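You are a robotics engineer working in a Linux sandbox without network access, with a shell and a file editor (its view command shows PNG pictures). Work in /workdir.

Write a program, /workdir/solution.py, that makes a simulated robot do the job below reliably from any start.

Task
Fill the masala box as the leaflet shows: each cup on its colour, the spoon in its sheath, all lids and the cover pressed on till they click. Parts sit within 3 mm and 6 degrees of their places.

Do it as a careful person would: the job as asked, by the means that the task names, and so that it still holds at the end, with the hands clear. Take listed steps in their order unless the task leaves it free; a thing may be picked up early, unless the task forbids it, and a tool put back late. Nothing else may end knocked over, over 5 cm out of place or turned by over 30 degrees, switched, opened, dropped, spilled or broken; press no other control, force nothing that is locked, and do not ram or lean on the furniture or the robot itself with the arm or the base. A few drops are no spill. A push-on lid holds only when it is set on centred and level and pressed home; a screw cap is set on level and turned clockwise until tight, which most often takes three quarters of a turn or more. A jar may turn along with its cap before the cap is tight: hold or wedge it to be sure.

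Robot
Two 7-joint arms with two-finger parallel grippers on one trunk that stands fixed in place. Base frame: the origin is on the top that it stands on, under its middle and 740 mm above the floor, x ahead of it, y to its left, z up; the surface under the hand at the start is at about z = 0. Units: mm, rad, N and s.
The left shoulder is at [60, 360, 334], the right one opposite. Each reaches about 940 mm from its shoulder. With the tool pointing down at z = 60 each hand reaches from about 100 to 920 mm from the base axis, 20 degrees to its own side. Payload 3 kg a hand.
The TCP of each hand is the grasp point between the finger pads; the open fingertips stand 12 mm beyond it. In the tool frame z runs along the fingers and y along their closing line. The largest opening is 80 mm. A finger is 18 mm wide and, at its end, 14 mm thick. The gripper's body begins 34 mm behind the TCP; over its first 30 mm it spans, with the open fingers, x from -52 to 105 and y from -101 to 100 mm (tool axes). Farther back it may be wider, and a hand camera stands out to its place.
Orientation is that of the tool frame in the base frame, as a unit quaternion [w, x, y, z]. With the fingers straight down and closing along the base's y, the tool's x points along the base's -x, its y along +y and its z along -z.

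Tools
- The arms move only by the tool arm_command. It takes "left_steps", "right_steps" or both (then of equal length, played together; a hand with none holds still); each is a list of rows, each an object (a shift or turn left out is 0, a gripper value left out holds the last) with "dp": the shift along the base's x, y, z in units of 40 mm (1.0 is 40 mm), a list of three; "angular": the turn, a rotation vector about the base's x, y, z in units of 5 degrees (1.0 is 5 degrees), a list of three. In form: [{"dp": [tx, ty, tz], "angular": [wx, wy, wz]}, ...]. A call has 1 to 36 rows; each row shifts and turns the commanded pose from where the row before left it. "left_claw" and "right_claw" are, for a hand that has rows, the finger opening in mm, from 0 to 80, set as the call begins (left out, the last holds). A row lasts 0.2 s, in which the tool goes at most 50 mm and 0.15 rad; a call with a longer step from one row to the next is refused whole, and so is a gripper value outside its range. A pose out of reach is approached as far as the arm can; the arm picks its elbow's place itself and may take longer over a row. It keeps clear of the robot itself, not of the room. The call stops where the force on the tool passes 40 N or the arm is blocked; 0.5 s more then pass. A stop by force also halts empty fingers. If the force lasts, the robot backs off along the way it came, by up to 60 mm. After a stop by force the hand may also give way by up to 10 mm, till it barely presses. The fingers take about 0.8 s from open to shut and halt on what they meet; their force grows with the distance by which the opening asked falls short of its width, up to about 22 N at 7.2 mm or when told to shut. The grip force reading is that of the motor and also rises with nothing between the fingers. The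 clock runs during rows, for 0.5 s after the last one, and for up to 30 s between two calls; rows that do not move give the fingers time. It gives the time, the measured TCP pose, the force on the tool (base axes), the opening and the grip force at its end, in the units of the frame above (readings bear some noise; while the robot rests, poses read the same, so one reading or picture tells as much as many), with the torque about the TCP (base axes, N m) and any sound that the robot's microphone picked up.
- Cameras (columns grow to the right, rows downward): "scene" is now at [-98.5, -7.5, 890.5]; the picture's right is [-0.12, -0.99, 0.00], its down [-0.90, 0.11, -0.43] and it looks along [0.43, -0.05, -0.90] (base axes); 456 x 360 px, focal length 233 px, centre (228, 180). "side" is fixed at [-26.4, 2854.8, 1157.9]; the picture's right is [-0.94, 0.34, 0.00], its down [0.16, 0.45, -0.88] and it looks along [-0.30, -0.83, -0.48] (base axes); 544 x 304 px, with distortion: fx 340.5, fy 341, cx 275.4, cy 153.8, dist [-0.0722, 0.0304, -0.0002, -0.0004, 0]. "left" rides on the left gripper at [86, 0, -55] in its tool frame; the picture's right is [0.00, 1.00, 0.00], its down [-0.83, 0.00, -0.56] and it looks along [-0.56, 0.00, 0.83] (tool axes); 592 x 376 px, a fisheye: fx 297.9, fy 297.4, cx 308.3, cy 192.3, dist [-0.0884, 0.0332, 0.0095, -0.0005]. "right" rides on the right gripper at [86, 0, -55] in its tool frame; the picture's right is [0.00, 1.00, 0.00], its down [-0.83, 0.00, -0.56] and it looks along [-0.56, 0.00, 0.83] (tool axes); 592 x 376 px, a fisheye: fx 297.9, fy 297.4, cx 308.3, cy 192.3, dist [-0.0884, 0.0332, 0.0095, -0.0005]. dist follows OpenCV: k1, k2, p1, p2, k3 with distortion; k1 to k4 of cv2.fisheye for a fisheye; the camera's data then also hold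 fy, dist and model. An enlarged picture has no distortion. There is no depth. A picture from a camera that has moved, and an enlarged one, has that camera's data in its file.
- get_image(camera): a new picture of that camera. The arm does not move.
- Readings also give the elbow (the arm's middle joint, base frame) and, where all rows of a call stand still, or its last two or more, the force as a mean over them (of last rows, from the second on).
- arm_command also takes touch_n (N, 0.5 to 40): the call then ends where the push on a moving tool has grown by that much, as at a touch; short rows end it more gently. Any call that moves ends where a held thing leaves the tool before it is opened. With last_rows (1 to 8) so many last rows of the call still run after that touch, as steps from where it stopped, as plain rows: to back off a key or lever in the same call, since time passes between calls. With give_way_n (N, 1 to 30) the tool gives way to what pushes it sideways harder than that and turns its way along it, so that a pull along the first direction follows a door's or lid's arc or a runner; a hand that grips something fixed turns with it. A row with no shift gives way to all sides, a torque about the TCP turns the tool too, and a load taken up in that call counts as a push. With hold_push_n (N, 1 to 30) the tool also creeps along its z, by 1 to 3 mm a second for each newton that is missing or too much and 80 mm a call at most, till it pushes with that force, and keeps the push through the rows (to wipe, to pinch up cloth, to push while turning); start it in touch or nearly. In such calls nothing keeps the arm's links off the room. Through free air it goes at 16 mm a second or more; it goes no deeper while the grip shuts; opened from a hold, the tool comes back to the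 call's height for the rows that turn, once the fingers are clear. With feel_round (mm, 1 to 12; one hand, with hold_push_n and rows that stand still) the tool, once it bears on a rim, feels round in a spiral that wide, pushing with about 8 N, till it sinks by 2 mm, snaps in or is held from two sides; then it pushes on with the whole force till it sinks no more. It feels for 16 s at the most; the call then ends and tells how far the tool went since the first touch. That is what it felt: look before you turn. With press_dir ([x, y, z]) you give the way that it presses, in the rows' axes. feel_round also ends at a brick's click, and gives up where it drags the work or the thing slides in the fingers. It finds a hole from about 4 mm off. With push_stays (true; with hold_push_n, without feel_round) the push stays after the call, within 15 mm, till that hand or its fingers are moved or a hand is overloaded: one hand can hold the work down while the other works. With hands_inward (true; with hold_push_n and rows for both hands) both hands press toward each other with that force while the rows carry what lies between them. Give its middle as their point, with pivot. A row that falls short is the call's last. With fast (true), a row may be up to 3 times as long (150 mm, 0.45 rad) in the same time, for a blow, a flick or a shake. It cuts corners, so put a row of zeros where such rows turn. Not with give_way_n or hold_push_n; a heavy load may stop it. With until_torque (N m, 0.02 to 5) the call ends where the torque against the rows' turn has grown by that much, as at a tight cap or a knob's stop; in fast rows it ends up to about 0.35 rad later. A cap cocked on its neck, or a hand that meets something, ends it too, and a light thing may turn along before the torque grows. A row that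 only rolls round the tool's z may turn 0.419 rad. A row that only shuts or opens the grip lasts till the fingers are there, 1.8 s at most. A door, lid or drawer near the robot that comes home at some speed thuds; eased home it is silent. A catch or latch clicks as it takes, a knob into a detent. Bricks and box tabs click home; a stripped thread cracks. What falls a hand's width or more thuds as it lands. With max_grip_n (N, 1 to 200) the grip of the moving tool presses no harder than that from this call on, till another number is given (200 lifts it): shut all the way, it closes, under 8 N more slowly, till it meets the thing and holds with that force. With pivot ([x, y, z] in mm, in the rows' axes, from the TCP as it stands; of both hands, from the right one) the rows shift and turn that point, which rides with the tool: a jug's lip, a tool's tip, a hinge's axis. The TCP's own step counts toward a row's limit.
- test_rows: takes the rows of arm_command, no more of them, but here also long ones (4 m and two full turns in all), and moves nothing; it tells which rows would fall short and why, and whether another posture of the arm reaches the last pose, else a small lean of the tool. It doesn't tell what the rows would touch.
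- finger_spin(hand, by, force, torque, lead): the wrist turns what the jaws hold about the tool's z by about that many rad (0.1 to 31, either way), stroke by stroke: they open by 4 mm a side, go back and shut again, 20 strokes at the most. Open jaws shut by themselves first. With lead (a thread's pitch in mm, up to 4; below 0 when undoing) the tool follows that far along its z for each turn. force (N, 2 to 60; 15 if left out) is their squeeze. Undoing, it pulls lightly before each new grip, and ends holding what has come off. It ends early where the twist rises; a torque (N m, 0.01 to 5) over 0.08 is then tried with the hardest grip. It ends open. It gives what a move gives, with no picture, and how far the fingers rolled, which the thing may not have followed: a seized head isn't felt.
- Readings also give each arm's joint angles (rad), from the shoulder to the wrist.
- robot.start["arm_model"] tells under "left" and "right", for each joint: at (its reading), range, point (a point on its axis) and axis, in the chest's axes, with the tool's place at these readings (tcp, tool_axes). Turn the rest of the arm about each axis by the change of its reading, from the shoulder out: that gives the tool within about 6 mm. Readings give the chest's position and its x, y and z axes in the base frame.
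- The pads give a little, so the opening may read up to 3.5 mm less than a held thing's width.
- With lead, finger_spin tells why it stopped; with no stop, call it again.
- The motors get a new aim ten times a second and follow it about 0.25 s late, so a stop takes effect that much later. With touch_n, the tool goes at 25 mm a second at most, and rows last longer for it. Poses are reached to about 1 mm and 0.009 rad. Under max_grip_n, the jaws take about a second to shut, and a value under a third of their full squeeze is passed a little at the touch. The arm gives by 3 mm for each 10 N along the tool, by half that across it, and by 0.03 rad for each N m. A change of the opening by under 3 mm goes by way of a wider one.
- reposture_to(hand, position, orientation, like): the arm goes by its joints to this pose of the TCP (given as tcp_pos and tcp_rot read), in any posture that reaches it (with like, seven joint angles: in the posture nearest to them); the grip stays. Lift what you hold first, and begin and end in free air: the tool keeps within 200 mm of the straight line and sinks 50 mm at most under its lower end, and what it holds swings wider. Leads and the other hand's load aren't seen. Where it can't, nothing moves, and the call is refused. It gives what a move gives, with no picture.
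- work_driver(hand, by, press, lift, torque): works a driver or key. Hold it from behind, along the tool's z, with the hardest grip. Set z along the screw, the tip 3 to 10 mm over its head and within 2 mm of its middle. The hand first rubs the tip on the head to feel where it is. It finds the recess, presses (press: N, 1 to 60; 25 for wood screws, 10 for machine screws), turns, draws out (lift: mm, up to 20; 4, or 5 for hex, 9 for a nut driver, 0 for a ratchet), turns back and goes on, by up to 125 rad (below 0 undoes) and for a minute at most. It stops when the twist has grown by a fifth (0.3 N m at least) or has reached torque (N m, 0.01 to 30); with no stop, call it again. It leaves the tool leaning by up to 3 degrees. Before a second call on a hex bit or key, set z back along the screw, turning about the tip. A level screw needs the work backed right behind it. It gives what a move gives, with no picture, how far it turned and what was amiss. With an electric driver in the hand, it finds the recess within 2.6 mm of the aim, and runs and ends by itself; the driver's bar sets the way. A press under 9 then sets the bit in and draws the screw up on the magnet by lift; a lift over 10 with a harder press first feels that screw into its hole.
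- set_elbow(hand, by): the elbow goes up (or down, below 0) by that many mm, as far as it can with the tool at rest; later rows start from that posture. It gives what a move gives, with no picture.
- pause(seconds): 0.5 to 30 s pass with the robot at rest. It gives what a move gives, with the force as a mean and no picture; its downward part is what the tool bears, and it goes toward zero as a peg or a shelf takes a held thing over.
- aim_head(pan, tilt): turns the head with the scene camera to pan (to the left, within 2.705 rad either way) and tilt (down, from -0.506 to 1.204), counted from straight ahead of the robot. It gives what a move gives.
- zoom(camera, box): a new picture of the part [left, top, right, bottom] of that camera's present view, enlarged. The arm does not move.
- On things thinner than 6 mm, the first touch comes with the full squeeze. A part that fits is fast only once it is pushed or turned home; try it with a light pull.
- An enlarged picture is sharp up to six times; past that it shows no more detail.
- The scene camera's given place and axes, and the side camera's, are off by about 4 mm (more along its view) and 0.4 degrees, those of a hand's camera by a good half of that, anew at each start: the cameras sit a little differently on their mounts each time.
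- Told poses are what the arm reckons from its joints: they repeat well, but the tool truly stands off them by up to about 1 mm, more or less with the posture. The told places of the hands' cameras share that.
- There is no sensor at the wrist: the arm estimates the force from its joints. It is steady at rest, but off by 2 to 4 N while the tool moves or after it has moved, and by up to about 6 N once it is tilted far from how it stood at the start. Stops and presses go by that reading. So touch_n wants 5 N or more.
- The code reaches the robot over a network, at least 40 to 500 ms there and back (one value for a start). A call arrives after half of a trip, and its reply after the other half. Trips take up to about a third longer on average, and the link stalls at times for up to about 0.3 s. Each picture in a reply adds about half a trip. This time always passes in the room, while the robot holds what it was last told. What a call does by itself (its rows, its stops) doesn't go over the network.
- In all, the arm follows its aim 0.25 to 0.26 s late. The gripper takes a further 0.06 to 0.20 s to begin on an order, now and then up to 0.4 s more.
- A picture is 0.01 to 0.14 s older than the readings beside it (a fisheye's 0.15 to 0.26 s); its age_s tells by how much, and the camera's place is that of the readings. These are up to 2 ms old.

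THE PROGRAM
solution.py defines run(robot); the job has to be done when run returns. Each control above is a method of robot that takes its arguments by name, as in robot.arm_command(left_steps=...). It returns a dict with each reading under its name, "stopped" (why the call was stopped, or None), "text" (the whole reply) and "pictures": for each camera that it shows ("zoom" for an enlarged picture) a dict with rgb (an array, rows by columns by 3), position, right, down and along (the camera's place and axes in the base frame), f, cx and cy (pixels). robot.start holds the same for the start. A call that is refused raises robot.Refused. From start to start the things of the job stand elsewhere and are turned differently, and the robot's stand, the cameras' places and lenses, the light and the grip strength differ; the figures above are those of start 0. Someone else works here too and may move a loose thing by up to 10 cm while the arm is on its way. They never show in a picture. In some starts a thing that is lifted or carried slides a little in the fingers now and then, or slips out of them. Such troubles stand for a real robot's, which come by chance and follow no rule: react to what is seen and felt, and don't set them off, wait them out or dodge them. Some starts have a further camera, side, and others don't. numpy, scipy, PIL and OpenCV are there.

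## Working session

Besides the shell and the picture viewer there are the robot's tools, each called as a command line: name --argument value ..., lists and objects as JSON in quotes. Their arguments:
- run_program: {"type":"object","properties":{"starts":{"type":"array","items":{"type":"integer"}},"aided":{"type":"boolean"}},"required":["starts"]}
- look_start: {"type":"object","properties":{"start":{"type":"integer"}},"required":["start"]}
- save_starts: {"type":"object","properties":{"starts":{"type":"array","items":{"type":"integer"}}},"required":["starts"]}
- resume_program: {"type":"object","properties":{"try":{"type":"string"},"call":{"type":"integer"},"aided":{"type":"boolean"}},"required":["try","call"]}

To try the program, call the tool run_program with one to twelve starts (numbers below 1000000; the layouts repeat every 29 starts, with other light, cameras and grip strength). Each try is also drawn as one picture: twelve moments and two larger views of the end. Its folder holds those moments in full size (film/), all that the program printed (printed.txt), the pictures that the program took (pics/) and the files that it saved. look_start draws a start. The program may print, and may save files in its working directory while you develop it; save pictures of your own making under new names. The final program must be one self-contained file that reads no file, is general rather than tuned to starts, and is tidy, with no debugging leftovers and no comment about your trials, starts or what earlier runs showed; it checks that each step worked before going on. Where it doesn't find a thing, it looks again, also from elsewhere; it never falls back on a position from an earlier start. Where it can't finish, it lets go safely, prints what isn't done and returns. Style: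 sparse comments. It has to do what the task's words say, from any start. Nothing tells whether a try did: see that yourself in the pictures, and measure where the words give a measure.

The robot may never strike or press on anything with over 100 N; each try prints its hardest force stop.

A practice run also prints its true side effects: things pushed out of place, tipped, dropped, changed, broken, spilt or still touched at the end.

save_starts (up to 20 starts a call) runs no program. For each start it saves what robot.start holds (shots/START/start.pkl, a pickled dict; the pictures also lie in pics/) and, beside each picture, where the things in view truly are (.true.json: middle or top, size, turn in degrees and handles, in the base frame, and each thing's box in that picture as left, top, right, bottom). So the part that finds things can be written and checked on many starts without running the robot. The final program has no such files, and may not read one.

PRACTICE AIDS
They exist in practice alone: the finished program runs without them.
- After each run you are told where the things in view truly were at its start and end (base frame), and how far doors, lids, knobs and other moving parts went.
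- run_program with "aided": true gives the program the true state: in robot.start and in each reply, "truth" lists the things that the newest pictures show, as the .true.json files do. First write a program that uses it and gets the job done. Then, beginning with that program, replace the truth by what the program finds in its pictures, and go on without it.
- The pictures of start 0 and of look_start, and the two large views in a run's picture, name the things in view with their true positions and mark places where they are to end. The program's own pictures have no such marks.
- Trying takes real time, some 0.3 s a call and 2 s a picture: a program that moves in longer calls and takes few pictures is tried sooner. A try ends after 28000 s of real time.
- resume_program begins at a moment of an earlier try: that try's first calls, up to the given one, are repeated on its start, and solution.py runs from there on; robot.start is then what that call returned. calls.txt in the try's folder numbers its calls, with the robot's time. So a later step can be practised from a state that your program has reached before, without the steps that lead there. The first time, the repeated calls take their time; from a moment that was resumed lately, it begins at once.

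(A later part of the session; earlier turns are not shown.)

View /workdir/dev/a.png

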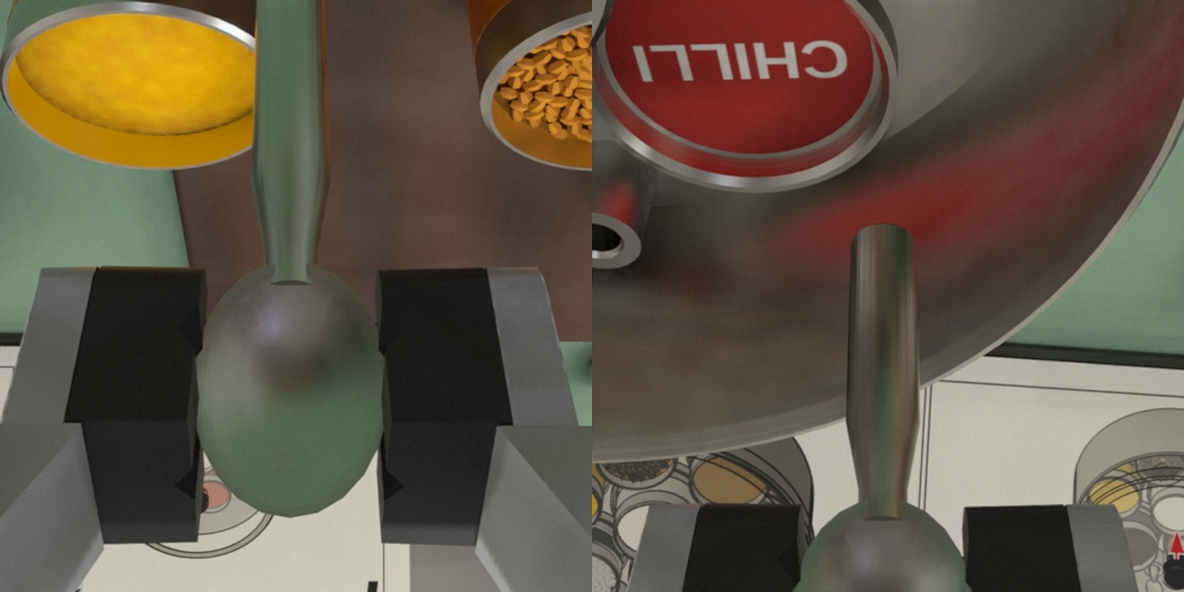

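```bash
cd /workdir; ls; ls dev dev/src; wc -l dev/src/*; cat dev/src/00_head.py dev/src/10_view.py dev/src/20_world.py
```

```text
dev
pics
runs
shots
solution.py
start0
dev:
a.png
b.png
collect.py
core.py
data.py
geo0.py
kin0.py
kin1.py
lib0.py
mont.py
rooms.pkl
sheet.py
sheet0.png
sheet1.png
show.py
src
t1.py
t10.py
t11.py
t12.py
t13.py
t14.py
t15.py
t16.py
t17.py
t2.py
t3.py
t4.py
t5.py
t6.py
t7.py
t8.py
t9.py

dev/src:
00_head.py
10_view.py
20_world.py
22_fit.py
24_find.py
30_arm.py
40_rig.py
   79 dev/src/00_head.py
   81 dev/src/10_view.py
   78 dev/src/20_world.py
   98 dev/src/22_fit.py
  206 dev/src/24_find.py
   86 dev/src/30_arm.py
  196 dev/src/40_rig.py
  824 total
"""Fills the masala box: spoon into its sheath, each cup capped and set on its colour, cover on.

Units are mm, rad and N, in the robot's base frame.
"""
from dataclasses import dataclass, field, replace

import cv2
import numpy as np
from scipy.optimize import linear_sum_assignment
from scipy.sparse.csgraph import dijkstra
from scipy.spatial.transform import Rotation

UP = np.array([0.0, 0.0, 1.0])
DOWN = np.diag([-1.0, 1.0, -1.0])


class Trouble(Exception):
    """A step did not work; it may be tried again after a new look."""


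class NoWay(Trouble):
    """An arm cannot get to where it is wanted."""


# ---------------------------------------------------------------- geometry

def unit(v):
    return v / np.linalg.norm(v, axis=-1, keepdims=True)


def wrap(angle):
    return (angle + np.pi) % (2 * np.pi) - np.pi


def turn(vector):
    return Rotation.from_rotvec(vector).as_matrix()


def rot(axis, angle):
    """Rotation(s) about the x (0), y (1) or z (2) axis."""
    angle = np.asarray(angle, float)
    m = np.zeros(angle.shape + (3, 3))
    i, j = (axis + 1) % 3, (axis + 2) % 3
    m[..., axis, axis] = 1
    m[..., i, i] = m[..., j, j] = np.cos(angle)
    m[..., j, i] = np.sin(angle)
    m[..., i, j] = -np.sin(angle)
    return m


def between(a, b):
    return np.arccos(np.clip(np.sum(unit(a) * unit(b), -1), -1, 1))


def tipped(axis):
    """The smallest rotation that takes the vertical to this axis."""
    about = np.cross(UP, axis)
    return turn(about / (np.linalg.norm(about) + 1e-12) * between(UP, axis))


def tool_down(yaw, pitch=0.0):
    """Fingers down; a pitch above 0 raises the camera and turns its view downward."""
    return rot(2, yaw) @ rot(1, pitch) @ DOWN


def apart(a, b):
    return np.linalg.norm((np.asarray(a) - b)[..., :2], axis=-1)


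def place(points, origin, axes):
    """Points of a body (k, 3) at one or many poses."""
    return origin[..., None, :] + points @ np.swapaxes(axes, -1, -2)


def ring(radius, height, count):
    a = np.arange(count) * 2 * np.pi / count
    return np.stack([radius * np.cos(a), radius * np.sin(a), np.full(count, float(height))], -1)


# ---------------------------------------------------------------- pictures

class View:
    """A picture, its camera and its edges."""

    def __init__(self, picture, origin, axes, blocked=()):
        self.rgb = picture["rgb"].astype(np.float32)
        self.origin, self.axes = origin, axes
        self.focal = np.array([picture["f"], picture.get("fy", picture["f"])])
        self.centre = np.array([picture["cx"], picture["cy"]]) - 0.5
        self.fisheye = picture["dist"] if picture.get("model") == "fisheye" else None
        self.clear = np.zeros(self.rgb.shape[:2], np.float32)
        self.clear[3:-3, 3:-3] = 1
        if self.fisheye is not None:
            rows, columns = np.indices(self.clear.shape)
            self.clear[np.hypot(columns - self.centre[0], rows - self.centre[1]) > 0.93 * self.focal[0]] = 0
        for body in blocked:
            self.block(body)
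        self.fields = {}

    def block(self, points):
        """Leaves out what a convex body hides."""
        ahead = points[between(points - self.origin, self.axes[:, 2]) < 1.3]
        if len(ahead) > 2:
            cv2.fillConvexPoly(self.clear, cv2.convexHull(self.project(ahead).round().astype(np.int32)), 0)

    def project(self, points):
        local = (points - self.origin) @ self.axes
        across, depth = local[..., :2], local[..., 2:]
        if self.fisheye is None:
            return self.centre + self.focal * across / np.maximum(depth, 1)
        radius = np.linalg.norm(across, axis=-1, keepdims=True) + 1e-9
        angle = np.arctan2(radius, depth)
        return self.centre + self.focal * across / radius * angle * np.polyval([*self.fisheye[::-1], 1], angle ** 2)

    def pixel(self, point):
        """The size of a pixel at this point."""
        return np.linalg.norm(point - self.origin) / self.focal[0]

    @staticmethod
    def sample(image, uv):
        if not uv.size:
            return np.zeros(uv.shape[:-1] + image.shape[2:], np.float32)
        flat = uv.reshape(-1, 2).astype(np.float32)
        grid = np.pad(flat, ((0, -len(flat) % 256), (0, 0))).reshape(-1, 256, 2)
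        values = cv2.remap(image, grid, None, cv2.INTER_LINEAR).reshape(-1, *image.shape[2:])
        return values[:len(flat)].reshape(uv.shape[:-1] + image.shape[2:])

    def colour(self, points):
        return self.sample(self.rgb, self.project(points))

    def shows(self, points):
        return self.sample(self.clear, self.project(points)) > 0.99

    def field(self, blur):
        if blur not in self.fields:
            if 0 not in self.fields:
                self.fields[0] = edge_field(self.rgb)
            self.fields[blur] = widened(self.fields[0], blur)
        return self.fields[blur]


def edge_field(rgb):
    """Thin edges, each as its doubled direction; all that are plain to see count alike."""
    smooth = cv2.GaussianBlur(rgb, None, 0.8)
    gx, gy = (cv2.Sobel(smooth, cv2.CV_32F, *order) / 8 for order in ((1, 0), (0, 1)))
    doubled = np.sum((gx + 1j * gy) ** 2, -1)
    strength = np.abs(doubled)
    normal = np.exp(0.5j * np.angle(doubled))
    rows, columns = np.indices(strength.shape)
    weight = strength / (strength + (0.025 * (smooth.mean(-1) + 40)) ** 2)
    for side in (1, -1):
        beside = np.dstack([columns + side * normal.real, rows + side * normal.imag]).astype(np.float32)
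        weight[strength < cv2.remap(strength, beside, None, cv2.INTER_LINEAR)] = 0
    return np.dstack([weight * (normal ** 2).real, weight * (normal ** 2).imag]).astype(np.float32)


def widened(edges, blur):
    return cv2.GaussianBlur(edges, None, blur) * np.float32(2.5 * blur)


# ---------------------------------------------------------------- the things

# Radius and height of the cylinder round each kind of thing.
SIZE = {"cup": (26.5, 37), "lid": (29.5, 24), "capped": (29.5, 54), "box": (100.5, 66),
        "cover": (105, 36), "spoon": (9, 58), "holder": (9, 20)}
WORK_AREA = ((40, 800), (-940, 620))
FLOOR_STEP = 5.0
BOARD_TOP = 12.0
LID_ON_CUP = 30.0
# The leaflet's order and seats, in the box's axes: x points at the sheath.
SEATS = {spice: rot(2, np.radians(angle)) @ [radius, 0, 4] for spice, radius, angle in (
    ("salt", 0, 0), ("chilli", 64, 30), ("pepper", 64, -30), ("cardamom", 64, 90), ("turmeric", 64, -90),
    ("fenugreek", 64, -150), ("coriander", 64, 150))}
SHEATH = np.array([85.8, 0.0, 4.0])
# Colours as log(red / green), log(green / blue), log(brightness).
SPICE_TINTS = {"salt": (0.03, 0.03, 5.3), "chilli": (1.12, 0.28, 4.9), "pepper": (0.1, 0.05, 3.6),
               "cardamom": (-0.18, 0.68, 4.75), "turmeric": (0.31, 1.75, 5.2), "fenugreek": (0.5, 0.96, 4.9),
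               "coriander": (0.31, 0.48, 4.8)}
LEAFLET_HEIGHT = 265.0
LEAFLET_NORMAL = unit(np.array([-265.0, 0.0, 193.0]))


@dataclass(eq=False)
class Thing:
    """A round thing, told by the middle of its foot and its axes."""
    kind: str
    pos: np.ndarray
    axes: np.ndarray = field(default_factory=lambda: np.eye(3))
    spice: str = None
    score: float = 0.0
    tint: np.ndarray = None

    @property
    def axis(self):
        return self.axes[:, 2]

    def at(self, height):
        return self.pos + height * self.axis

    @property
    def tilt(self):
        return between(self.axis, UP)

    def gap(self, points):
        radius, height = SIZE[self.kind]
        d = points - self.pos
        h = d @ self.axis
        side = np.sqrt(np.maximum(np.sum(d * d, -1) - h * h, 0)) - radius
        if self.kind == "box":
            side = np.abs(side + 1) - 1
        gap = np.hypot(np.maximum(side, 0), np.maximum(h - height, 0))
        return gap + np.minimum(np.maximum(side, h - height), 0)


@dataclass
class Room:
    """What the arms have to keep clear of."""
    things: list = field(default_factory=list)
    back_wall: float = 740.0
    right_wall: float = -680.0
    leaflet: tuple = (480.0, -500.0, 250.0)
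    floor: np.ndarray = None

    def gap(self, points, skip=()):
        x, y, z = np.moveaxis(points, -1, 0)
        front, right, left = self.leaflet
        leaflet = np.max([(points - [front, 0, 0]) @ LEAFLET_NORMAL, right - y, y - left, z - LEAFLET_HEIGHT], 0)
        gap = np.min([leaflet, self.back_wall - x, y - self.right_wall], 0)
        low = z < 200
        for thing in self.things:
            if thing not in skip:
                gap[low] = np.minimum(gap[low], thing.gap(points[low]))
        return gap

    def all(self, kind):
        return [t for t in self.things if t.kind == kind]
```

```bash
cd /workdir; cat dev/src/22_fit.py dev/src/24_find.py
```

```text
# ---------------------------------------------------------------- fitting shapes to pictures

ALL, NEAR, FAR = 0, 1, -1


def circle(radius, height, count, side=ALL):
    """Rows of point, tangent, outward normal and the side from which it is seen."""
    out = ring(1, 0, count)
    return np.hstack([ring(radius, height, count), np.cross(UP, out), out, np.full((count, 1), side)])


def bowl_rim(count=32):
    """The upright oval of the spoon's bowl, which is open toward -x."""
    c, s, _ = ring(1, 0, count).T
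    return np.stack([0 * c - 2, 8.3 * c, 47 + 11.2 * s, 0 * c, -8.3 * s, 11.2 * c, 0 * c, c, s, 0 * c], 1)


def raised(shape, offset):
    return shape + np.r_[offset, np.zeros(7)]


SHAPES = {
    "cup": np.vstack([circle(24.4, 37, 40), circle(26.4, 35.9, 40), circle(26.4, 26.4, 24, NEAR),
                      circle(26.4, 11.5, 24, NEAR), circle(24.4, 30, 20, FAR)]),
    "lid": np.vstack([circle(24.5, 10, 40), circle(28.5, 10, 24), circle(29.5, 8.6, 32), circle(6.8, 22.6, 20),
                      circle(29.3, 0, 12, NEAR), circle(26.8, 1.3, 8, FAR)]),
    "cover": np.vstack([circle(93.7, 12, 72), circle(102.3, 12, 36), circle(104.5, 9.3, 60), circle(13, 33, 16)]),
    "rim": np.vstack([circle(98.5, 66, 48), circle(100, 66, 60)]),
    "disc": circle(25.2, 0, 24),
    "sheath": np.vstack([circle(5, 23, 12), circle(8.7, 23, 12)]),
    "holder": np.vstack([circle(9, 20, 32), circle(6.1, 20, 16), circle(9, 0, 12, NEAR)]),
    "spoon": bowl_rim(),
}
SHAPES["capped"] = np.vstack([raised(SHAPES["lid"][:-8], UP * LID_ON_CUP), circle(26.4, 11.5, 24, NEAR)])


def outline(view, shape, pos, axes):
    """A shape's points, their normals across the line of sight, and how well each faces the camera."""
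    points, along, out = (shape[:, k:k + 3] @ np.swapaxes(axes, -1, -2) for k in (0, 3, 6))
    points = points + pos[..., None, :]
    sight = unit(view.origin - points)
    across = unit(np.cross(along, sight))
    facing = np.clip(6 * np.sum(sight * out, -1) * shape[:, 9] - 0.6, 0, 1)
    return points, across, np.where(shape[:, 9] == ALL, 1, facing)


def pull(view, points, across, blur):
    """For each point: how well it lies on an edge, how far off that edge is, and whether it is in view."""
    uv = view.project(points)
    step = view.project(points + across) - uv
    scale = np.linalg.norm(step, axis=-1)
    normal = step / scale[..., None]
    x, y = normal[..., 0], normal[..., 1]
    edge = view.sample(view.field(blur), uv + np.multiply.outer([-0.7 * blur, 0, 0.7 * blur], normal))
    behind, here, ahead = np.maximum(edge[..., 0] * (x * x - y * y) + edge[..., 1] * 2 * x * y, 0)
    offset = 2.4 * blur * (ahead - behind) / (behind + here + ahead + 0.05) / scale
    return np.minimum(here, 1), offset, view.sample(view.clear, uv)


def agreement(view, shape, thing, blur=1.0):
    """The share of a shape that lies on edges; it counts less when most of it is out of view."""
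    points, across, seen = outline(view, shape, thing.pos, thing.axes)
    match, _, clear = pull(view, points, across, blur)
    return np.sum(seen * clear * match, -1) / np.maximum(np.sum(seen * clear, -1), 0.4 * seen.sum(-1) + 1)


def fit(view, thing, leeway, shape=None, basis=np.eye(3), starts=40):
    """The best pose near a thing's. The leeway is three shifts and three turns along the basis."""
    shape = SHAPES[thing.kind] if shape is None else shape
    leeway, pixel = np.asarray(leeway, float), view.pixel(thing.pos)
    pivot = np.median(shape[:, 2])
    random = np.random.default_rng(0)
    change = random.uniform(-0.8, 0.8, (starts, 6))
    change[::3, 3:5] = change[0] = 0
    coarse = int(np.clip(np.round(np.log2(leeway[:2].max() / pixel / 4)), 1, 4))
    for blur in 2.0 ** np.r_[coarse:0:-1, 1, 0]:
        for last in (False, False, False, True):
            axes = turn(change[:, 3:] * leeway[3:] @ basis.T) @ thing.axes
            middle = thing.at(pivot) + change[:, :3] * leeway[:3] @ basis.T
            points, across, seen = outline(view, shape, middle - pivot * axes[..., 2], axes)
            match, offset, clear = pull(view, points, across, blur)
            shown = seen * clear
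            if last:
                break
            slope = np.concatenate([across @ basis, np.cross(points - middle[:, None], across) @ basis], -1) * leeway
            weighted = np.swapaxes(slope * (shown * match)[..., None], 1, 2) / (blur * pixel) ** 2
            firmness = weighted @ slope + np.eye(6)
            change += np.linalg.solve(firmness, weighted @ offset[..., None] - change[..., None])[..., 0]
            change = np.clip(change, -1.2, 1.2)
        best = np.argsort(-np.sum(shown * (match - 0.3), 1))[:starts // 4]
        # Rims have several edges side by side: jolt the good poses by about that spacing.
        jolt = np.linalg.solve(np.swapaxes(np.linalg.cholesky(firmness[best]), 1, 2), random.normal(size=(len(best), 6, 3)))
        jolt *= 0.9 * np.sqrt(np.sum(shown * match, 1))[best, None, None] / (blur * pixel) / 2
        change = np.vstack([change[best], *(change[best] + np.moveaxis(np.clip(jolt, -0.7, 0.7), 2, 0))])
    found = replace(thing, pos=middle[best[0]] - pivot * axes[best[0], :, 2], axes=axes[best[0]])
    return replace(found, score=agreement(view, shape, found))


# ---------------------------------------------------------------- finding things

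def tint(rgb):
    red, green, blue = np.moveaxis(np.log(rgb + 8), -1, 0)
    return np.stack([red - green, green - blue, np.log(rgb.max(-1) + 8)], -1)


def floor_kinds(rgb):
    """Where the table and where a board shows."""
    warm, yellow, bright = np.moveaxis(tint(rgb), -1, 0)
    return ((warm < -0.07) & (warm > -0.3) & (yellow > 0.02) & (yellow < 0.26),
            (warm > 0.1) & (warm < 0.38) & (yellow > -0.02) & (yellow < 0.2) & (bright > 3.5) & (bright < 4.85))


def from_above(view, height, step, slant=0.95):
    """A level grid of points under the camera, their colours, and which of them are seen."""
    reach = (view.origin[2] - height) * np.tan(slant)
    x, y = (np.arange(max(low, middle - reach), min(high, middle + reach), step)
            for middle, (low, high) in zip(view.origin, WORK_AREA))
    points = np.stack(np.broadcast_arrays(x[:, None], y, height), -1)
    uv = view.project(points)
    return points, view.sample(view.rgb, uv), (view.sample(view.clear, uv) > 0.99) & (apart(points, view.origin) < reach)


def peaks(score, least, spacing, most):
    top = (score >= cv2.dilate(score, np.ones((spacing, spacing)))) & (score > least)
    return np.argwhere(top)[np.argsort(-score[top])[:most]]


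def ring_places(view, radius, height, least, most):
    """Where a level or tilted ring of this radius may lie."""
    step = 1.5 if radius < 50 else 2.5
    points, rgb, seen = from_above(view, height, step)
    edges = widened(edge_field(rgb) * seen[..., None], 2.0)
    edges /= np.maximum(np.linalg.norm(edges, axis=-1, keepdims=True), 1)
    half, round_, best = int(radius / step) + 3, ring(1, 0, 360)[:, :2], 0
    for squash, angle in [(1, 0)] + [(0.8, a) for a in np.radians([0, 45, 90, 135]) if radius < 50]:
        axes = rot(2, angle)[:2, :2]
        cells = np.round(round_ * [squash, 1] @ axes.T * radius / step).astype(int) + half
        x, y = unit(round_ / [squash, 1] @ axes.T).T
        kernel = np.zeros((2 * half + 1, 2 * half + 1, 2), np.float32)
        np.add.at(kernel, (cells[:, 1], cells[:, 0]), np.stack([x * x - y * y, 2 * x * y], 1) / 360)
        best = np.maximum(best, sum(cv2.filter2D(edges[..., k], -1, kernel[..., k], borderType=cv2.BORDER_CONSTANT)
                                    for k in (0, 1)))
    return [points[i, j] for i, j in peaks(best * seen, least, 2 * half - 5, most)]


def on_floor(view, point, radius):
    around = point * [1, 1, 0] + ring(radius, 6, 36)
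    return np.sum(np.any(floor_kinds(view.colour(around)), 0) & view.shows(around)) > 8


def tint_gap(seen, spice):
    return np.linalg.norm((seen - SPICE_TINTS[spice]) * [1, 0.7, 0.3], axis=-1)


def filling(view, cup):
    """The colour of what is in a cup."""
    return tint(np.median(view.colour(place(np.vstack([ring(r, 31, 24) for r in (9, 13, 16)]), cup.pos, cup.axes)), 0))


def settle(view, thing, leeway, starts=40):
    """Fits a thing that stands on the table, on a board, or tilted on a board's edge."""
    top = np.median(SHAPES[thing.kind][:, 2])
    sight = view.origin - thing.at(top)

    def standing(height):
        return replace(thing, axes=np.eye(3), pos=thing.at(top) + sight * (height + top - thing.at(top)[2]) / sight[2] - top * UP)

    lean = 0.15 if thing.kind == "cover" else 0.5
    loose = [fit(view, guess, [leeway, leeway, 6, lean, lean, 0], starts=starts) for guess in (standing(8), thing)]
    fits = [fit(view, standing(height), [leeway, leeway, 2.5, 0, 0, 0], starts=12) for height in (0, BOARD_TOP)]
    if thing.kind == "cover":
        return max(fits + loose, key=lambda t: t.score)
    return max(fits + [t for t in loose if t.tilt > 0.06], key=lambda t: t.score - 0.02 * (t.tilt > 0))


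def small_things(view, kinds):
    """Cups, lids and capped cups, each with the colour in it."""
    for spot in ring_places(view, 26, 25, 0.3, 16):
        sight = view.origin - spot
        if between(sight, UP) < 0.8 and on_floor(view, spot, 40):
            fits = []
            for kind in kinds:
                top = np.median(SHAPES[kind][:, 2])
                guess = Thing(kind, spot + sight * (top + 6 - spot[2]) / sight[2] - top * UP)
                fits.append(fit(view, guess, [12, 12, 8, 0.5, 0.5, 0], starts=20))
            best = max(fits, key=lambda t: t.score)
            if best.score > 0.57 and view.shows(best.at(20) + ring(28, 0, 20)).mean() > 0.7:
                yield replace(best, tint=filling(view, best))


def hidden_in_box(points, eye, seated):
    """Which points are hidden by the wall or by seated cups; all in the box's axes."""
    def lifted(height):
        return points + (eye - points) * (np.maximum(height - points[..., 2:], 0) / (eye[2] - points[..., 2:]))

    hidden = apart(lifted(66), np.zeros(3)) > 98
    for spice in seated:
        for height in (15, 30, 43):
            hidden |= (points[..., 2] < 30) & (apart(lifted(height), SEATS[spice]) < 29.5)
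    return hidden


def box_inside(view, box, seated):
    """The edges in the box that can be seen: free seats and the lids of seated cups."""
    shape = np.vstack([raised(SHAPES["lid"][:-20:2], seat + UP * LID_ON_CUP) if spice in seated
                       else raised(SHAPES["disc"], seat) for spice, seat in SEATS.items()])
    return shape[~hidden_in_box(shape[:, :3], (view.origin - box.pos) @ box.axes, seated)]


def fit_box(view, box, seated, leeway):
    inside = box_inside(view, box, seated)
    box = fit(view, box, leeway, np.vstack([SHAPES["rim"], inside]), starts=16)
    return replace(box, score=min(agreement(view, shape, box) for shape in (SHAPES["rim"], inside)))


def seat_tints(view, box, seated):
    """The colour at each seat that can be seen."""
    eye, tints = (view.origin - box.pos) @ box.axes, {}
    for spice, seat in SEATS.items():
        spots = seat + ring(18, 30 * (spice in seated), 20)
        points = place(spots, box.pos, box.axes)
        seen = view.shows(points) & ~hidden_in_box(spots, eye, seated)
        if seen.sum() > 8:
            tints[spice] = tint(np.median(view.colour(points[seen]), 0))
    return tints


def boxes(view, seated):
    for spot in ring_places(view, 99, 66, 0.3, 2):
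        rim = fit(view, Thing("box", spot * [1, 1, 0]), [12, 12, 3, 0, 0, 0], SHAPES["rim"], starts=8)
        options = []
        for yaw in np.radians(np.arange(0, 360, 6)):
            box = replace(rim, axes=rot(2, yaw))
            gaps = [min(tint_gap(seen, spice), 0.7) for spice, seen in seat_tints(view, box, seated).items()]
            if len(gaps) > 3:
                options.append((np.mean(gaps) - 0.2 * agreement(view, box_inside(view, box, seated), box, 4.0), yaw))
        if options and rim.score > 0.4:
            box = fit_box(view, replace(rim, axes=rot(2, min(options)[1])), seated, [6, 6, 3, 0, 0, 0.15])
            if box.score > 0.45:
                yield box


def covers(view):
    for spot in ring_places(view, 99, 20, 0.3, 2):
        cover = fit(view, Thing("cover", spot - 12 * UP), [14, 14, 8, 0.15, 0.15, 0], starts=20)
        if cover.score > 0.55 and on_floor(view, spot, 60):
            yield cover


def holders(view):
    points, rgb, seen = from_above(view, BOARD_TOP + 20, 1.5, 0.7)
    warm, yellow, bright = np.moveaxis(tint(rgb), -1, 0)
    wood = seen & (warm > 0.08) & (warm < 0.32) & (yellow > 0.22) & (yellow < 0.6) & (bright > 4.5)
    share = [cv2.blur(wood.astype(np.float32), (size, size)) for size in (13, 31)]
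    for i, j in peaks(share[0] - 2 * share[1], 0.12, 21, 5):
        holder = fit(view, Thing("holder", points[i, j] - 20 * UP), [7, 7, 0, 0, 0, 0], starts=12)
        if holder.score > 0.5 and on_floor(view, holder.pos, 20):
            yield holder


def best_of(sightings, spacing):
    """One thing for each place, from (view, thing) pairs: the clearest sighting of the likeliest kind."""
    def worth(pair):
        return pair[1].score - 0.3 * between(pair[0].origin - pair[1].pos, UP) ** 2

    things, rest = [], sorted(sightings, key=worth, reverse=True)
    while rest:
        middle = rest[0][1].at(20)
        same = [pair for pair in rest if apart(pair[1].at(20), middle) < spacing]
        rest = [pair for pair in rest if apart(pair[1].at(20), middle) >= spacing]
        things.append(max(same, key=lambda pair: sum((worth(p) - 0.4) ** 2 for p in same if p[1].kind == pair[1].kind))[1])
    return things


def name_cups(cups, spices):
    """Gives each spice the cup of its colour."""
    if not cups or not spices:
        return []
    cost = np.array([[tint_gap(cup.tint, spice) - 0.3 * cup.score for spice in spices] for cup in cups])
    return [replace(cups[i], spice=spices[j]) for i, j in zip(*linear_sum_assignment(np.minimum(cost, 0.3)))
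            if cost[i, j] < 0.3]


def map_room(views, room):
    """Finds the boards, the walls and the leaflet from where table and boards were seen."""
    x, y = (np.arange(low, high, FLOOR_STEP) for low, high in WORK_AREA)
    points = np.stack(np.broadcast_arrays(x[:, None], y, 4.0), -1)
    table, board = np.any([np.array(floor_kinds(view.colour(points))) & view.shows(points) for view in views], 0)
    table, board = (cv2.morphologyEx(m.astype(np.uint8), cv2.MORPH_OPEN, np.ones((3, 3))) for m in (table, board))
    soft = [cv2.GaussianBlur(m.astype(np.float32), None, 20 / FLOOR_STEP) for m in (table & ~board, board & ~table)]
    room.floor = np.dstack([points[..., :2], BOARD_TOP * (soft[1] + 1e-3) / (soft[0] + soft[1] + 2e-3)])
    free = (table | board) > 0
    room.right_wall = y[np.argmax(free[(x > 150) & (x < 600)].mean(0) > 0.4)]
    room.back_wall = x[np.nonzero(free.sum(1) > 100 / FLOOR_STEP)[0].max(initial=len(x) // 2)]
    for thing in room.things:
        free |= apart(points, thing.pos) < SIZE[thing.kind][0] + 8
    taken = ~free & (x[:, None] > 400) & (x[:, None] < room.back_wall - 60) & (y > room.right_wall + 20) & (y < 480)
    taken = cv2.morphologyEx(taken.astype(np.uint8), cv2.MORPH_OPEN, np.ones((11, 41)))
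    count, labels, stats, _ = cv2.connectedComponentsWithStats(taken)
    if count > 1:
        rows, columns = np.nonzero(labels == 1 + np.argmax(stats[1:, cv2.CC_STAT_AREA]))
        room.leaflet = (x[rows.min()] - 5, y[columns.min()] - 10, y[columns.max()] + 10)
```

```bash
cd /workdir; cat dev/src/30_arm.py dev/src/40_rig.py
```

```text
# ---------------------------------------------------------------- the arms

UPPER_ARM = np.array([82.5, 0.0, 316.0])
FOREARM = np.array([-82.5, 0.0, 384.0])
WRIST_TO_TCP = np.array([-88.0, 0.0, 207.0])
# Balls (x, y, z, radius) round the links: shoulder, upper arm, elbow, forearm, wrist.
LINK_BALLS = [np.array(b, float) for b in (
    [(0, 60, 0, 62), (0, -60, 0, 62)],
    [(0, 0, 100, 62), (0, 0, 200, 62)],
    [(0, 55, 0, 60), (0, -55, 0, 60), (-82, 0, 110, 60)],
    [(0, 0, -200, 58), (0, 60, -120, 50), (0, 75, -50, 50), (0, 70, 0, 55)],
    [(0, 0, 0, 52), (-88, 0, 0, 50), (-88, 0, 60, 47)])]
LINK_RADII = np.concatenate(LINK_BALLS)[:, 3]
WRIST_BALLS = 6
HAND_BODY = np.array(
    [(x, y, z) for x in (-22, 22) for y in np.linspace(-101, 101, 11) for z in (-34, -100)]
    + [(x, y, z) for x, z in ((-52, -45), (-52, -83), (94, -48), (107, -67), (70, -65)) for y in (-18, 0, 18)], float)


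def finger_points(opening):
    half = opening / 2
    return np.array([(s * x, t * (half + y), z) for s in (-1, 0, 1) for t in (-1, 1)
                     for x, y, z in ((9, 0, 12), (9, 14, 12), (10, 14, -3), (11, 22, -12), (13, 31, -22))])


class Arm:
    """Kinematics of one arm, with what is known of its hand."""

    def __init__(self, name, model, chest):
        self.name = name
        self.shoulder = np.add(chest, model["point"][0])
        self.low, self.high = np.array(model["range"]).T
        self.sign = np.ones(7)
        self.sign[::2] = np.sign(model["axis"][0][2])
        self.mount = np.zeros(6)
        self.load = None
        self.opening = 80.0
        self.aim = None

    def forward(self, q):
        """TCP, tool axes and the middles of the link balls for rows of joint angles."""
        q = np.atleast_2d(q) * self.sign
        r1 = rot(2, q[:, 0])
        r3 = r1 @ rot(1, q[:, 1]) @ rot(2, q[:, 2])
        r4 = r3 @ rot(1, q[:, 3])
        r5 = r4 @ rot(2, q[:, 4])
        r6 = r5 @ rot(1, q[:, 5])
        shoulder = np.tile(self.shoulder, (len(q), 1))
        elbow = shoulder + r3 @ UPPER_ARM
        wrist = elbow + r4 @ FOREARM
        frames = zip(LINK_BALLS, (shoulder, shoulder, elbow, wrist, wrist), (r1, r3, r4, r5, r6))
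        balls = np.concatenate([place(b[:, :3], origin, axes) for b, origin, axes in frames], 1)
        return wrist + r6 @ WRIST_TO_TCP, r6 @ rot(2, q[:, 6]), balls

    def inverse(self, tcp, axes, roll):
        """Joint angles (4 branches, n, 7) for n poses, each with its last joint given; NaN if none."""
        r6 = axes @ rot(2, -roll)
        reach = tcp - self.shoulder - r6 @ WRIST_TO_TCP
        a, b = np.linalg.norm(UPPER_ARM), np.linalg.norm(FOREARM)
        v6 = np.einsum("nij,ni->nj", r6, reach)
        found = []
        with np.errstate(invalid="ignore"):
            q4 = (np.arccos((np.sum(reach ** 2, -1) - a * a - b * b) / (2 * a * b))
                  + between(UPPER_ARM, UP) + between(FOREARM, UP))
            v4 = rot(1, -q4) @ UPPER_ARM + FOREARM
            for s in (1, -1):
                q6 = s * np.arccos(v4[:, 2] / np.hypot(v6[:, 0], v6[:, 2])) - np.arctan2(v6[:, 0], v6[:, 2])
                v5 = np.einsum("nij,nj->ni", rot(1, q6), v6)
                q5 = np.arctan2(0, v4[:, 0]) - np.arctan2(v5[:, 1], v5[:, 0])
                r3 = r6 @ rot(1, -q6) @ rot(2, -q5) @ rot(1, -q4)
                for t in (1, -1):
                    found.append(np.stack([
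                        np.arctan2(t * r3[:, 1, 2], t * r3[:, 0, 2]), t * np.arccos(r3[:, 2, 2]),
                        np.arctan2(t * r3[:, 2, 1], -t * r3[:, 2, 0]), q4, q5, q6, roll], -1))
        middle = (self.low + self.high) / 2
        return wrap(np.array(found) * self.sign - middle) + middle

    def plain_roll(self, tcp, axes):
        """The last joint's angle that puts the wrist between the shoulder and the tool."""
        outward = np.einsum("nij,ni->nj", axes, (tcp - self.shoulder) * [1, 1, 0])
        return -np.arctan2(-outward[:, 1], -outward[:, 0])

    def slack(self, q):
        return np.nan_to_num(np.minimum(q - self.low, self.high - q).min(-1), nan=-1.0)


# ---------------------------------------------------------------- moving

@dataclass
class Approach:
    """A straight move of the tool, from a place in free air to where it works."""
    axes: np.ndarray
    start: np.ndarray
    end: np.ndarray
    cost: float = 0.0


class Rig:
    """Moves the arms without touching the room."""

    def __init__(self, robot, room):
        self.robot, self.room, self.state = robot, room, robot.start
        self.arms = [Arm(name, robot.start["arm_model"][name], robot.start["chest position"])
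                     for name in ("left", "right")]
        self.random = np.random.default_rng(0)
        for arm in self.arms:
            arm.aim = self.pose(arm)

    def read(self, arm, what):
        return np.array(self.state[f"{arm.name}_{what}"])

    def pose(self, arm):
        return self.read(arm, "tcp_pos"), Rotation.from_quat(np.roll(self.read(arm, "tcp_rot"), -1)).as_matrix()

    def joints(self, arm):
        return self.read(arm, "joint angles")

    def other(self, arm):
        return self.arms[arm is self.arms[0]]

    def gaps(self, arm, q, opening=None, skip=(), with_load=True):
        """For rows of joint angles: the distances to the room and to the robot itself."""
        tcp, axes, balls = arm.forward(q)
        body = HAND_BODY if arm.load is None or not with_load else np.vstack([HAND_BODY, arm.load.outline])
        hand = place(np.vstack([body, finger_points(arm.opening if opening is None else opening)]), tcp, axes)
        points = np.concatenate([balls[:, 4:], hand], 1)
        radii = np.concatenate([LINK_RADII[4:], np.zeros(hand.shape[1])])
        room = np.minimum((self.room.gap(points, skip) - radii).min(1), hand[:, :len(body), 2].min(1) - BOARD_TOP)
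        far = len(LINK_RADII) - 4 - WRIST_BALLS
        own = np.minimum(self.column_gap(points[:, far:], arm.shoulder, 68) - radii[far:],
                         self.ball_gap(points[:, far:], balls[:, :3], LINK_RADII[:3]) - radii[far:]).min(1)
        other = self.other(arm)
        other_tcp, other_axes, other_balls = other.forward(self.joints(other))
        other_hand = place(np.array([(0, -70, -55), (0, 70, -55), (0, 0, -25), (80, 0, -55)]), other_tcp, other_axes)
        rest = np.min([
            self.ball_gap(points, np.concatenate([other_balls, other_hand], 1), np.r_[LINK_RADII, [55] * 4]) - 20,
            self.column_gap(points, other.shoulder, 75), self.column_gap(points, np.array([-10, 0, 950]), 65)], 0)
        return room, np.minimum(own, (rest - radii).min(1))

    @staticmethod
    def column_gap(points, top, radius):
        return np.hypot(apart(points, top), np.maximum(points[..., 2] - top[2], 0)) - radius

    @staticmethod
    def ball_gap(points, middles, radii):
        return np.min([np.linalg.norm(points - middles[:, None, k], axis=-1) - r for k, r in enumerate(radii)], 0)

    def postures(self, arm, approaches, opening=None, skip=(), nearness=0.4):
        """The feasible approaches as (cost, approach, joint angles at its start), best first."""
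        spread = np.radians(np.arange(-180, 180, 10))
        which = np.repeat(np.arange(len(approaches)), len(spread))
        axes, start, end, cost = (np.array([getattr(a, k) for a in approaches], float)[which]
                                  for k in ("axes", "start", "end", "cost"))
        roll = arm.plain_roll(end, axes) + np.tile(spread, len(approaches))
        q0, q1 = arm.inverse(start, axes, roll), arm.inverse(end, axes, roll)
        slack = np.minimum(arm.slack(q0), arm.slack(q1))
        branch, i = np.nonzero((slack > 0.07) & (np.abs(q0 - q1)[..., 3:].max(-1) < 0.8))
        q0, q1, slack = q0[branch, i], q1[branch, i], slack[branch, i]
        cost = (cost[i] + 5 * np.maximum(0.3 - slack, 0) + 0.6 * np.abs(q1[:, 2]) + 0.4 * np.abs(q1[:, 4])
                + 0.5 * np.abs(q0 - q1).max(1) + nearness * np.abs(q0 - self.joints(arm)).max(1))
        found = {}
        for batch in np.array_split(np.argsort(cost), max(1, len(cost) // 150)):
            if not len(batch) or (len(found) > 3 and cost[batch[0]] > min(f[0] for f in found.values())):
                break
            room, own = np.minimum(self.gaps(arm, q0[batch], opening, skip),
                                   self.gaps(arm, q1[batch], opening, skip, with_load=False))
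            total = cost[batch] + 0.15 * np.maximum(20 - room, 0) + 0.15 * np.maximum(42 - own, 0)
            for k in np.nonzero((room > 2) & (own > 27))[0]:
                n = which[i[batch[k]]]
                if total[k] < found.get(n, [np.inf])[0]:
                    found[n] = (total[k], approaches[n], q0[batch[k]])
        return sorted(found.values(), key=lambda f: f[0])

    def route(self, arm, goal):
        """Joint angles to pass through on a clear way to the goal, by a lazily checked road map."""
        start = self.joints(arm)
        tcp, axes, _ = arm.forward([start, goal])
        room, own = self.gaps(arm, [start, goal])
        least_room, least_own = min(15, room.min() - 1), min(38, own.min() - 2)
        lowest = min(tcp[:, 2].min() - 15, 130)
        leeway = max(arm.load.leeway if arm.load else 1.2, between(axes[:, :, 2], -UP).max() + 0.05)

        def fine(q):
            p, r, _ = arm.forward(q)
            a, b = self.gaps(arm, q)
            return (a > least_room) & (b > least_own) & (p[:, 2] > lowest) & (between(r[:, :, 2], -UP) < leeway)

        def clear(a, b):
            return fine(np.linspace(a, b, int(np.abs(a - b).max() / 0.04) + 3)[1:-1]).all()

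        if clear(start, goal):
            return [goal]
        n = 6000
        share = self.random.uniform(-0.1, 1.1, (n, 1))
        via = tcp[0] + share * (tcp[1] - tcp[0]) + self.random.normal(size=(n, 3)) * [70, 70, 50] + [15, 0, 25]
        level = tool_down(self.random.uniform(-np.pi, np.pi, n))
        nodes = arm.inverse(via, level, self.random.uniform(-np.pi, np.pi, n)).reshape(-1, 7)
        nodes = nodes[arm.slack(nodes) > 0.1]
        detour = np.linalg.norm(nodes - start, axis=1) + np.linalg.norm(nodes - goal, axis=1)
        nodes = nodes[np.argsort(detour * self.random.uniform(1, 1.5, len(nodes)))[:700]]
        nodes = np.vstack([start, goal, nodes[fine(nodes)][:350]])
        length = np.linalg.norm(nodes[:, None] - nodes, axis=-1)
        cost, passed = length + 0.25 * length ** 2 + 0.5, set()
        for _ in range(400):
            _, before = dijkstra(cost, indices=0, return_predecessors=True)
            if before[1] < 0:
                break
            way = [1]
            while way[0]:
                way.insert(0, before[way[0]])
            for a, b in zip(way, way[1:]):
                if (a, b) not in passed and not clear(nodes[a], nodes[b]):
                    cost[a, b] = cost[b, a] = 0
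                    break
                passed.add((a, b))
            else:
                k, short = 0, []
                while way[k] != 1:
                    k = next(j for j in range(len(way) - 1, k, -1) if j == k + 1 or clear(nodes[way[k]], nodes[way[j]]))
                    short.append(nodes[way[k]])
                return short
        raise NoWay(f"no clear way for the {arm.name} arm")

    def travel(self, arm, goal):
        if np.abs(goal - self.joints(arm)).max() < 0.02:
            return
        for q in self.route(arm, goal):
            tcp, axes, _ = arm.forward(q)
            orientation = np.roll(Rotation.from_matrix(axes[0]).as_quat(), 1)
            try:
                self.state = self.robot.reposture_to(hand=arm.name, position=tcp[0].tolist(),
                                                     orientation=orientation.tolist(), like=q.tolist())
            except self.robot.Refused as why:
                raise NoWay(f"the {arm.name} arm refused a posture: {why}")
            arm.aim = (tcp[0], axes[0])
            if self.state["stopped"]:
                arm.aim = self.pose(arm)
                raise Trouble(self.state["stopped"])

    @staticmethod
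    def rows(start, tcp, axes, step):
        shift = tcp - start[0]
        spin = Rotation.from_matrix(axes @ start[1].T).as_rotvec()
        n = int(np.clip(np.ceil(max(np.linalg.norm(shift) / step, np.linalg.norm(spin) / 0.1)), 1, 34))
        return [{"dp": (shift / n / 40).tolist(), "angular": (np.degrees(spin) / n / 5).tolist()}] * n

    def command(self, arm, rows, **options):
        self.state = self.robot.arm_command(**{f"{arm.name}_steps": rows}, **options)

    def reaches(self, arm, tcp, axes):
        reply = self.robot.test_rows(**{f"{arm.name}_steps": self.rows(arm.aim, tcp, axes, 25)})
        return "every row is in reach" in reply["text"]

    def go(self, arm, approaches, opening=None, skip=()):
        """Goes to the start of the best approach that the arm can follow."""
        why = f"the {arm.name} arm cannot get there"
        for _, approach, q in self.postures(arm, approaches, opening, skip)[:6]:
            try:
                self.travel(arm, q)
            except NoWay as trouble:
                why = trouble
                print("NOWAY", why, q)
                continue
            if approach.end is approach.start or self.reaches(arm, approach.end, approach.axes):
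                return approach
            print("NOREACH", approach.end, q)
        raise NoWay(why)

    def slide(self, arm, tcp, axes=None, step=25, **options):
        """A straight move; tells whether something stopped it."""
        axes = arm.aim[1] if axes is None else axes
        self.command(arm, self.rows(arm.aim, tcp, axes, step), **options)
        stopped = self.state["stopped"] or "hand out of reach" in self.state["text"]
        arm.aim = self.pose(arm) if stopped else (tcp, axes)
        return bool(stopped)

    def grip(self, arm, opening, force=200):
        self.command(arm, [{}], **{f"{arm.name}_claw": float(opening)}, max_grip_n=force)
        arm.opening = max(float(self.read(arm, "width")), 0.0)
        return arm.opening
```

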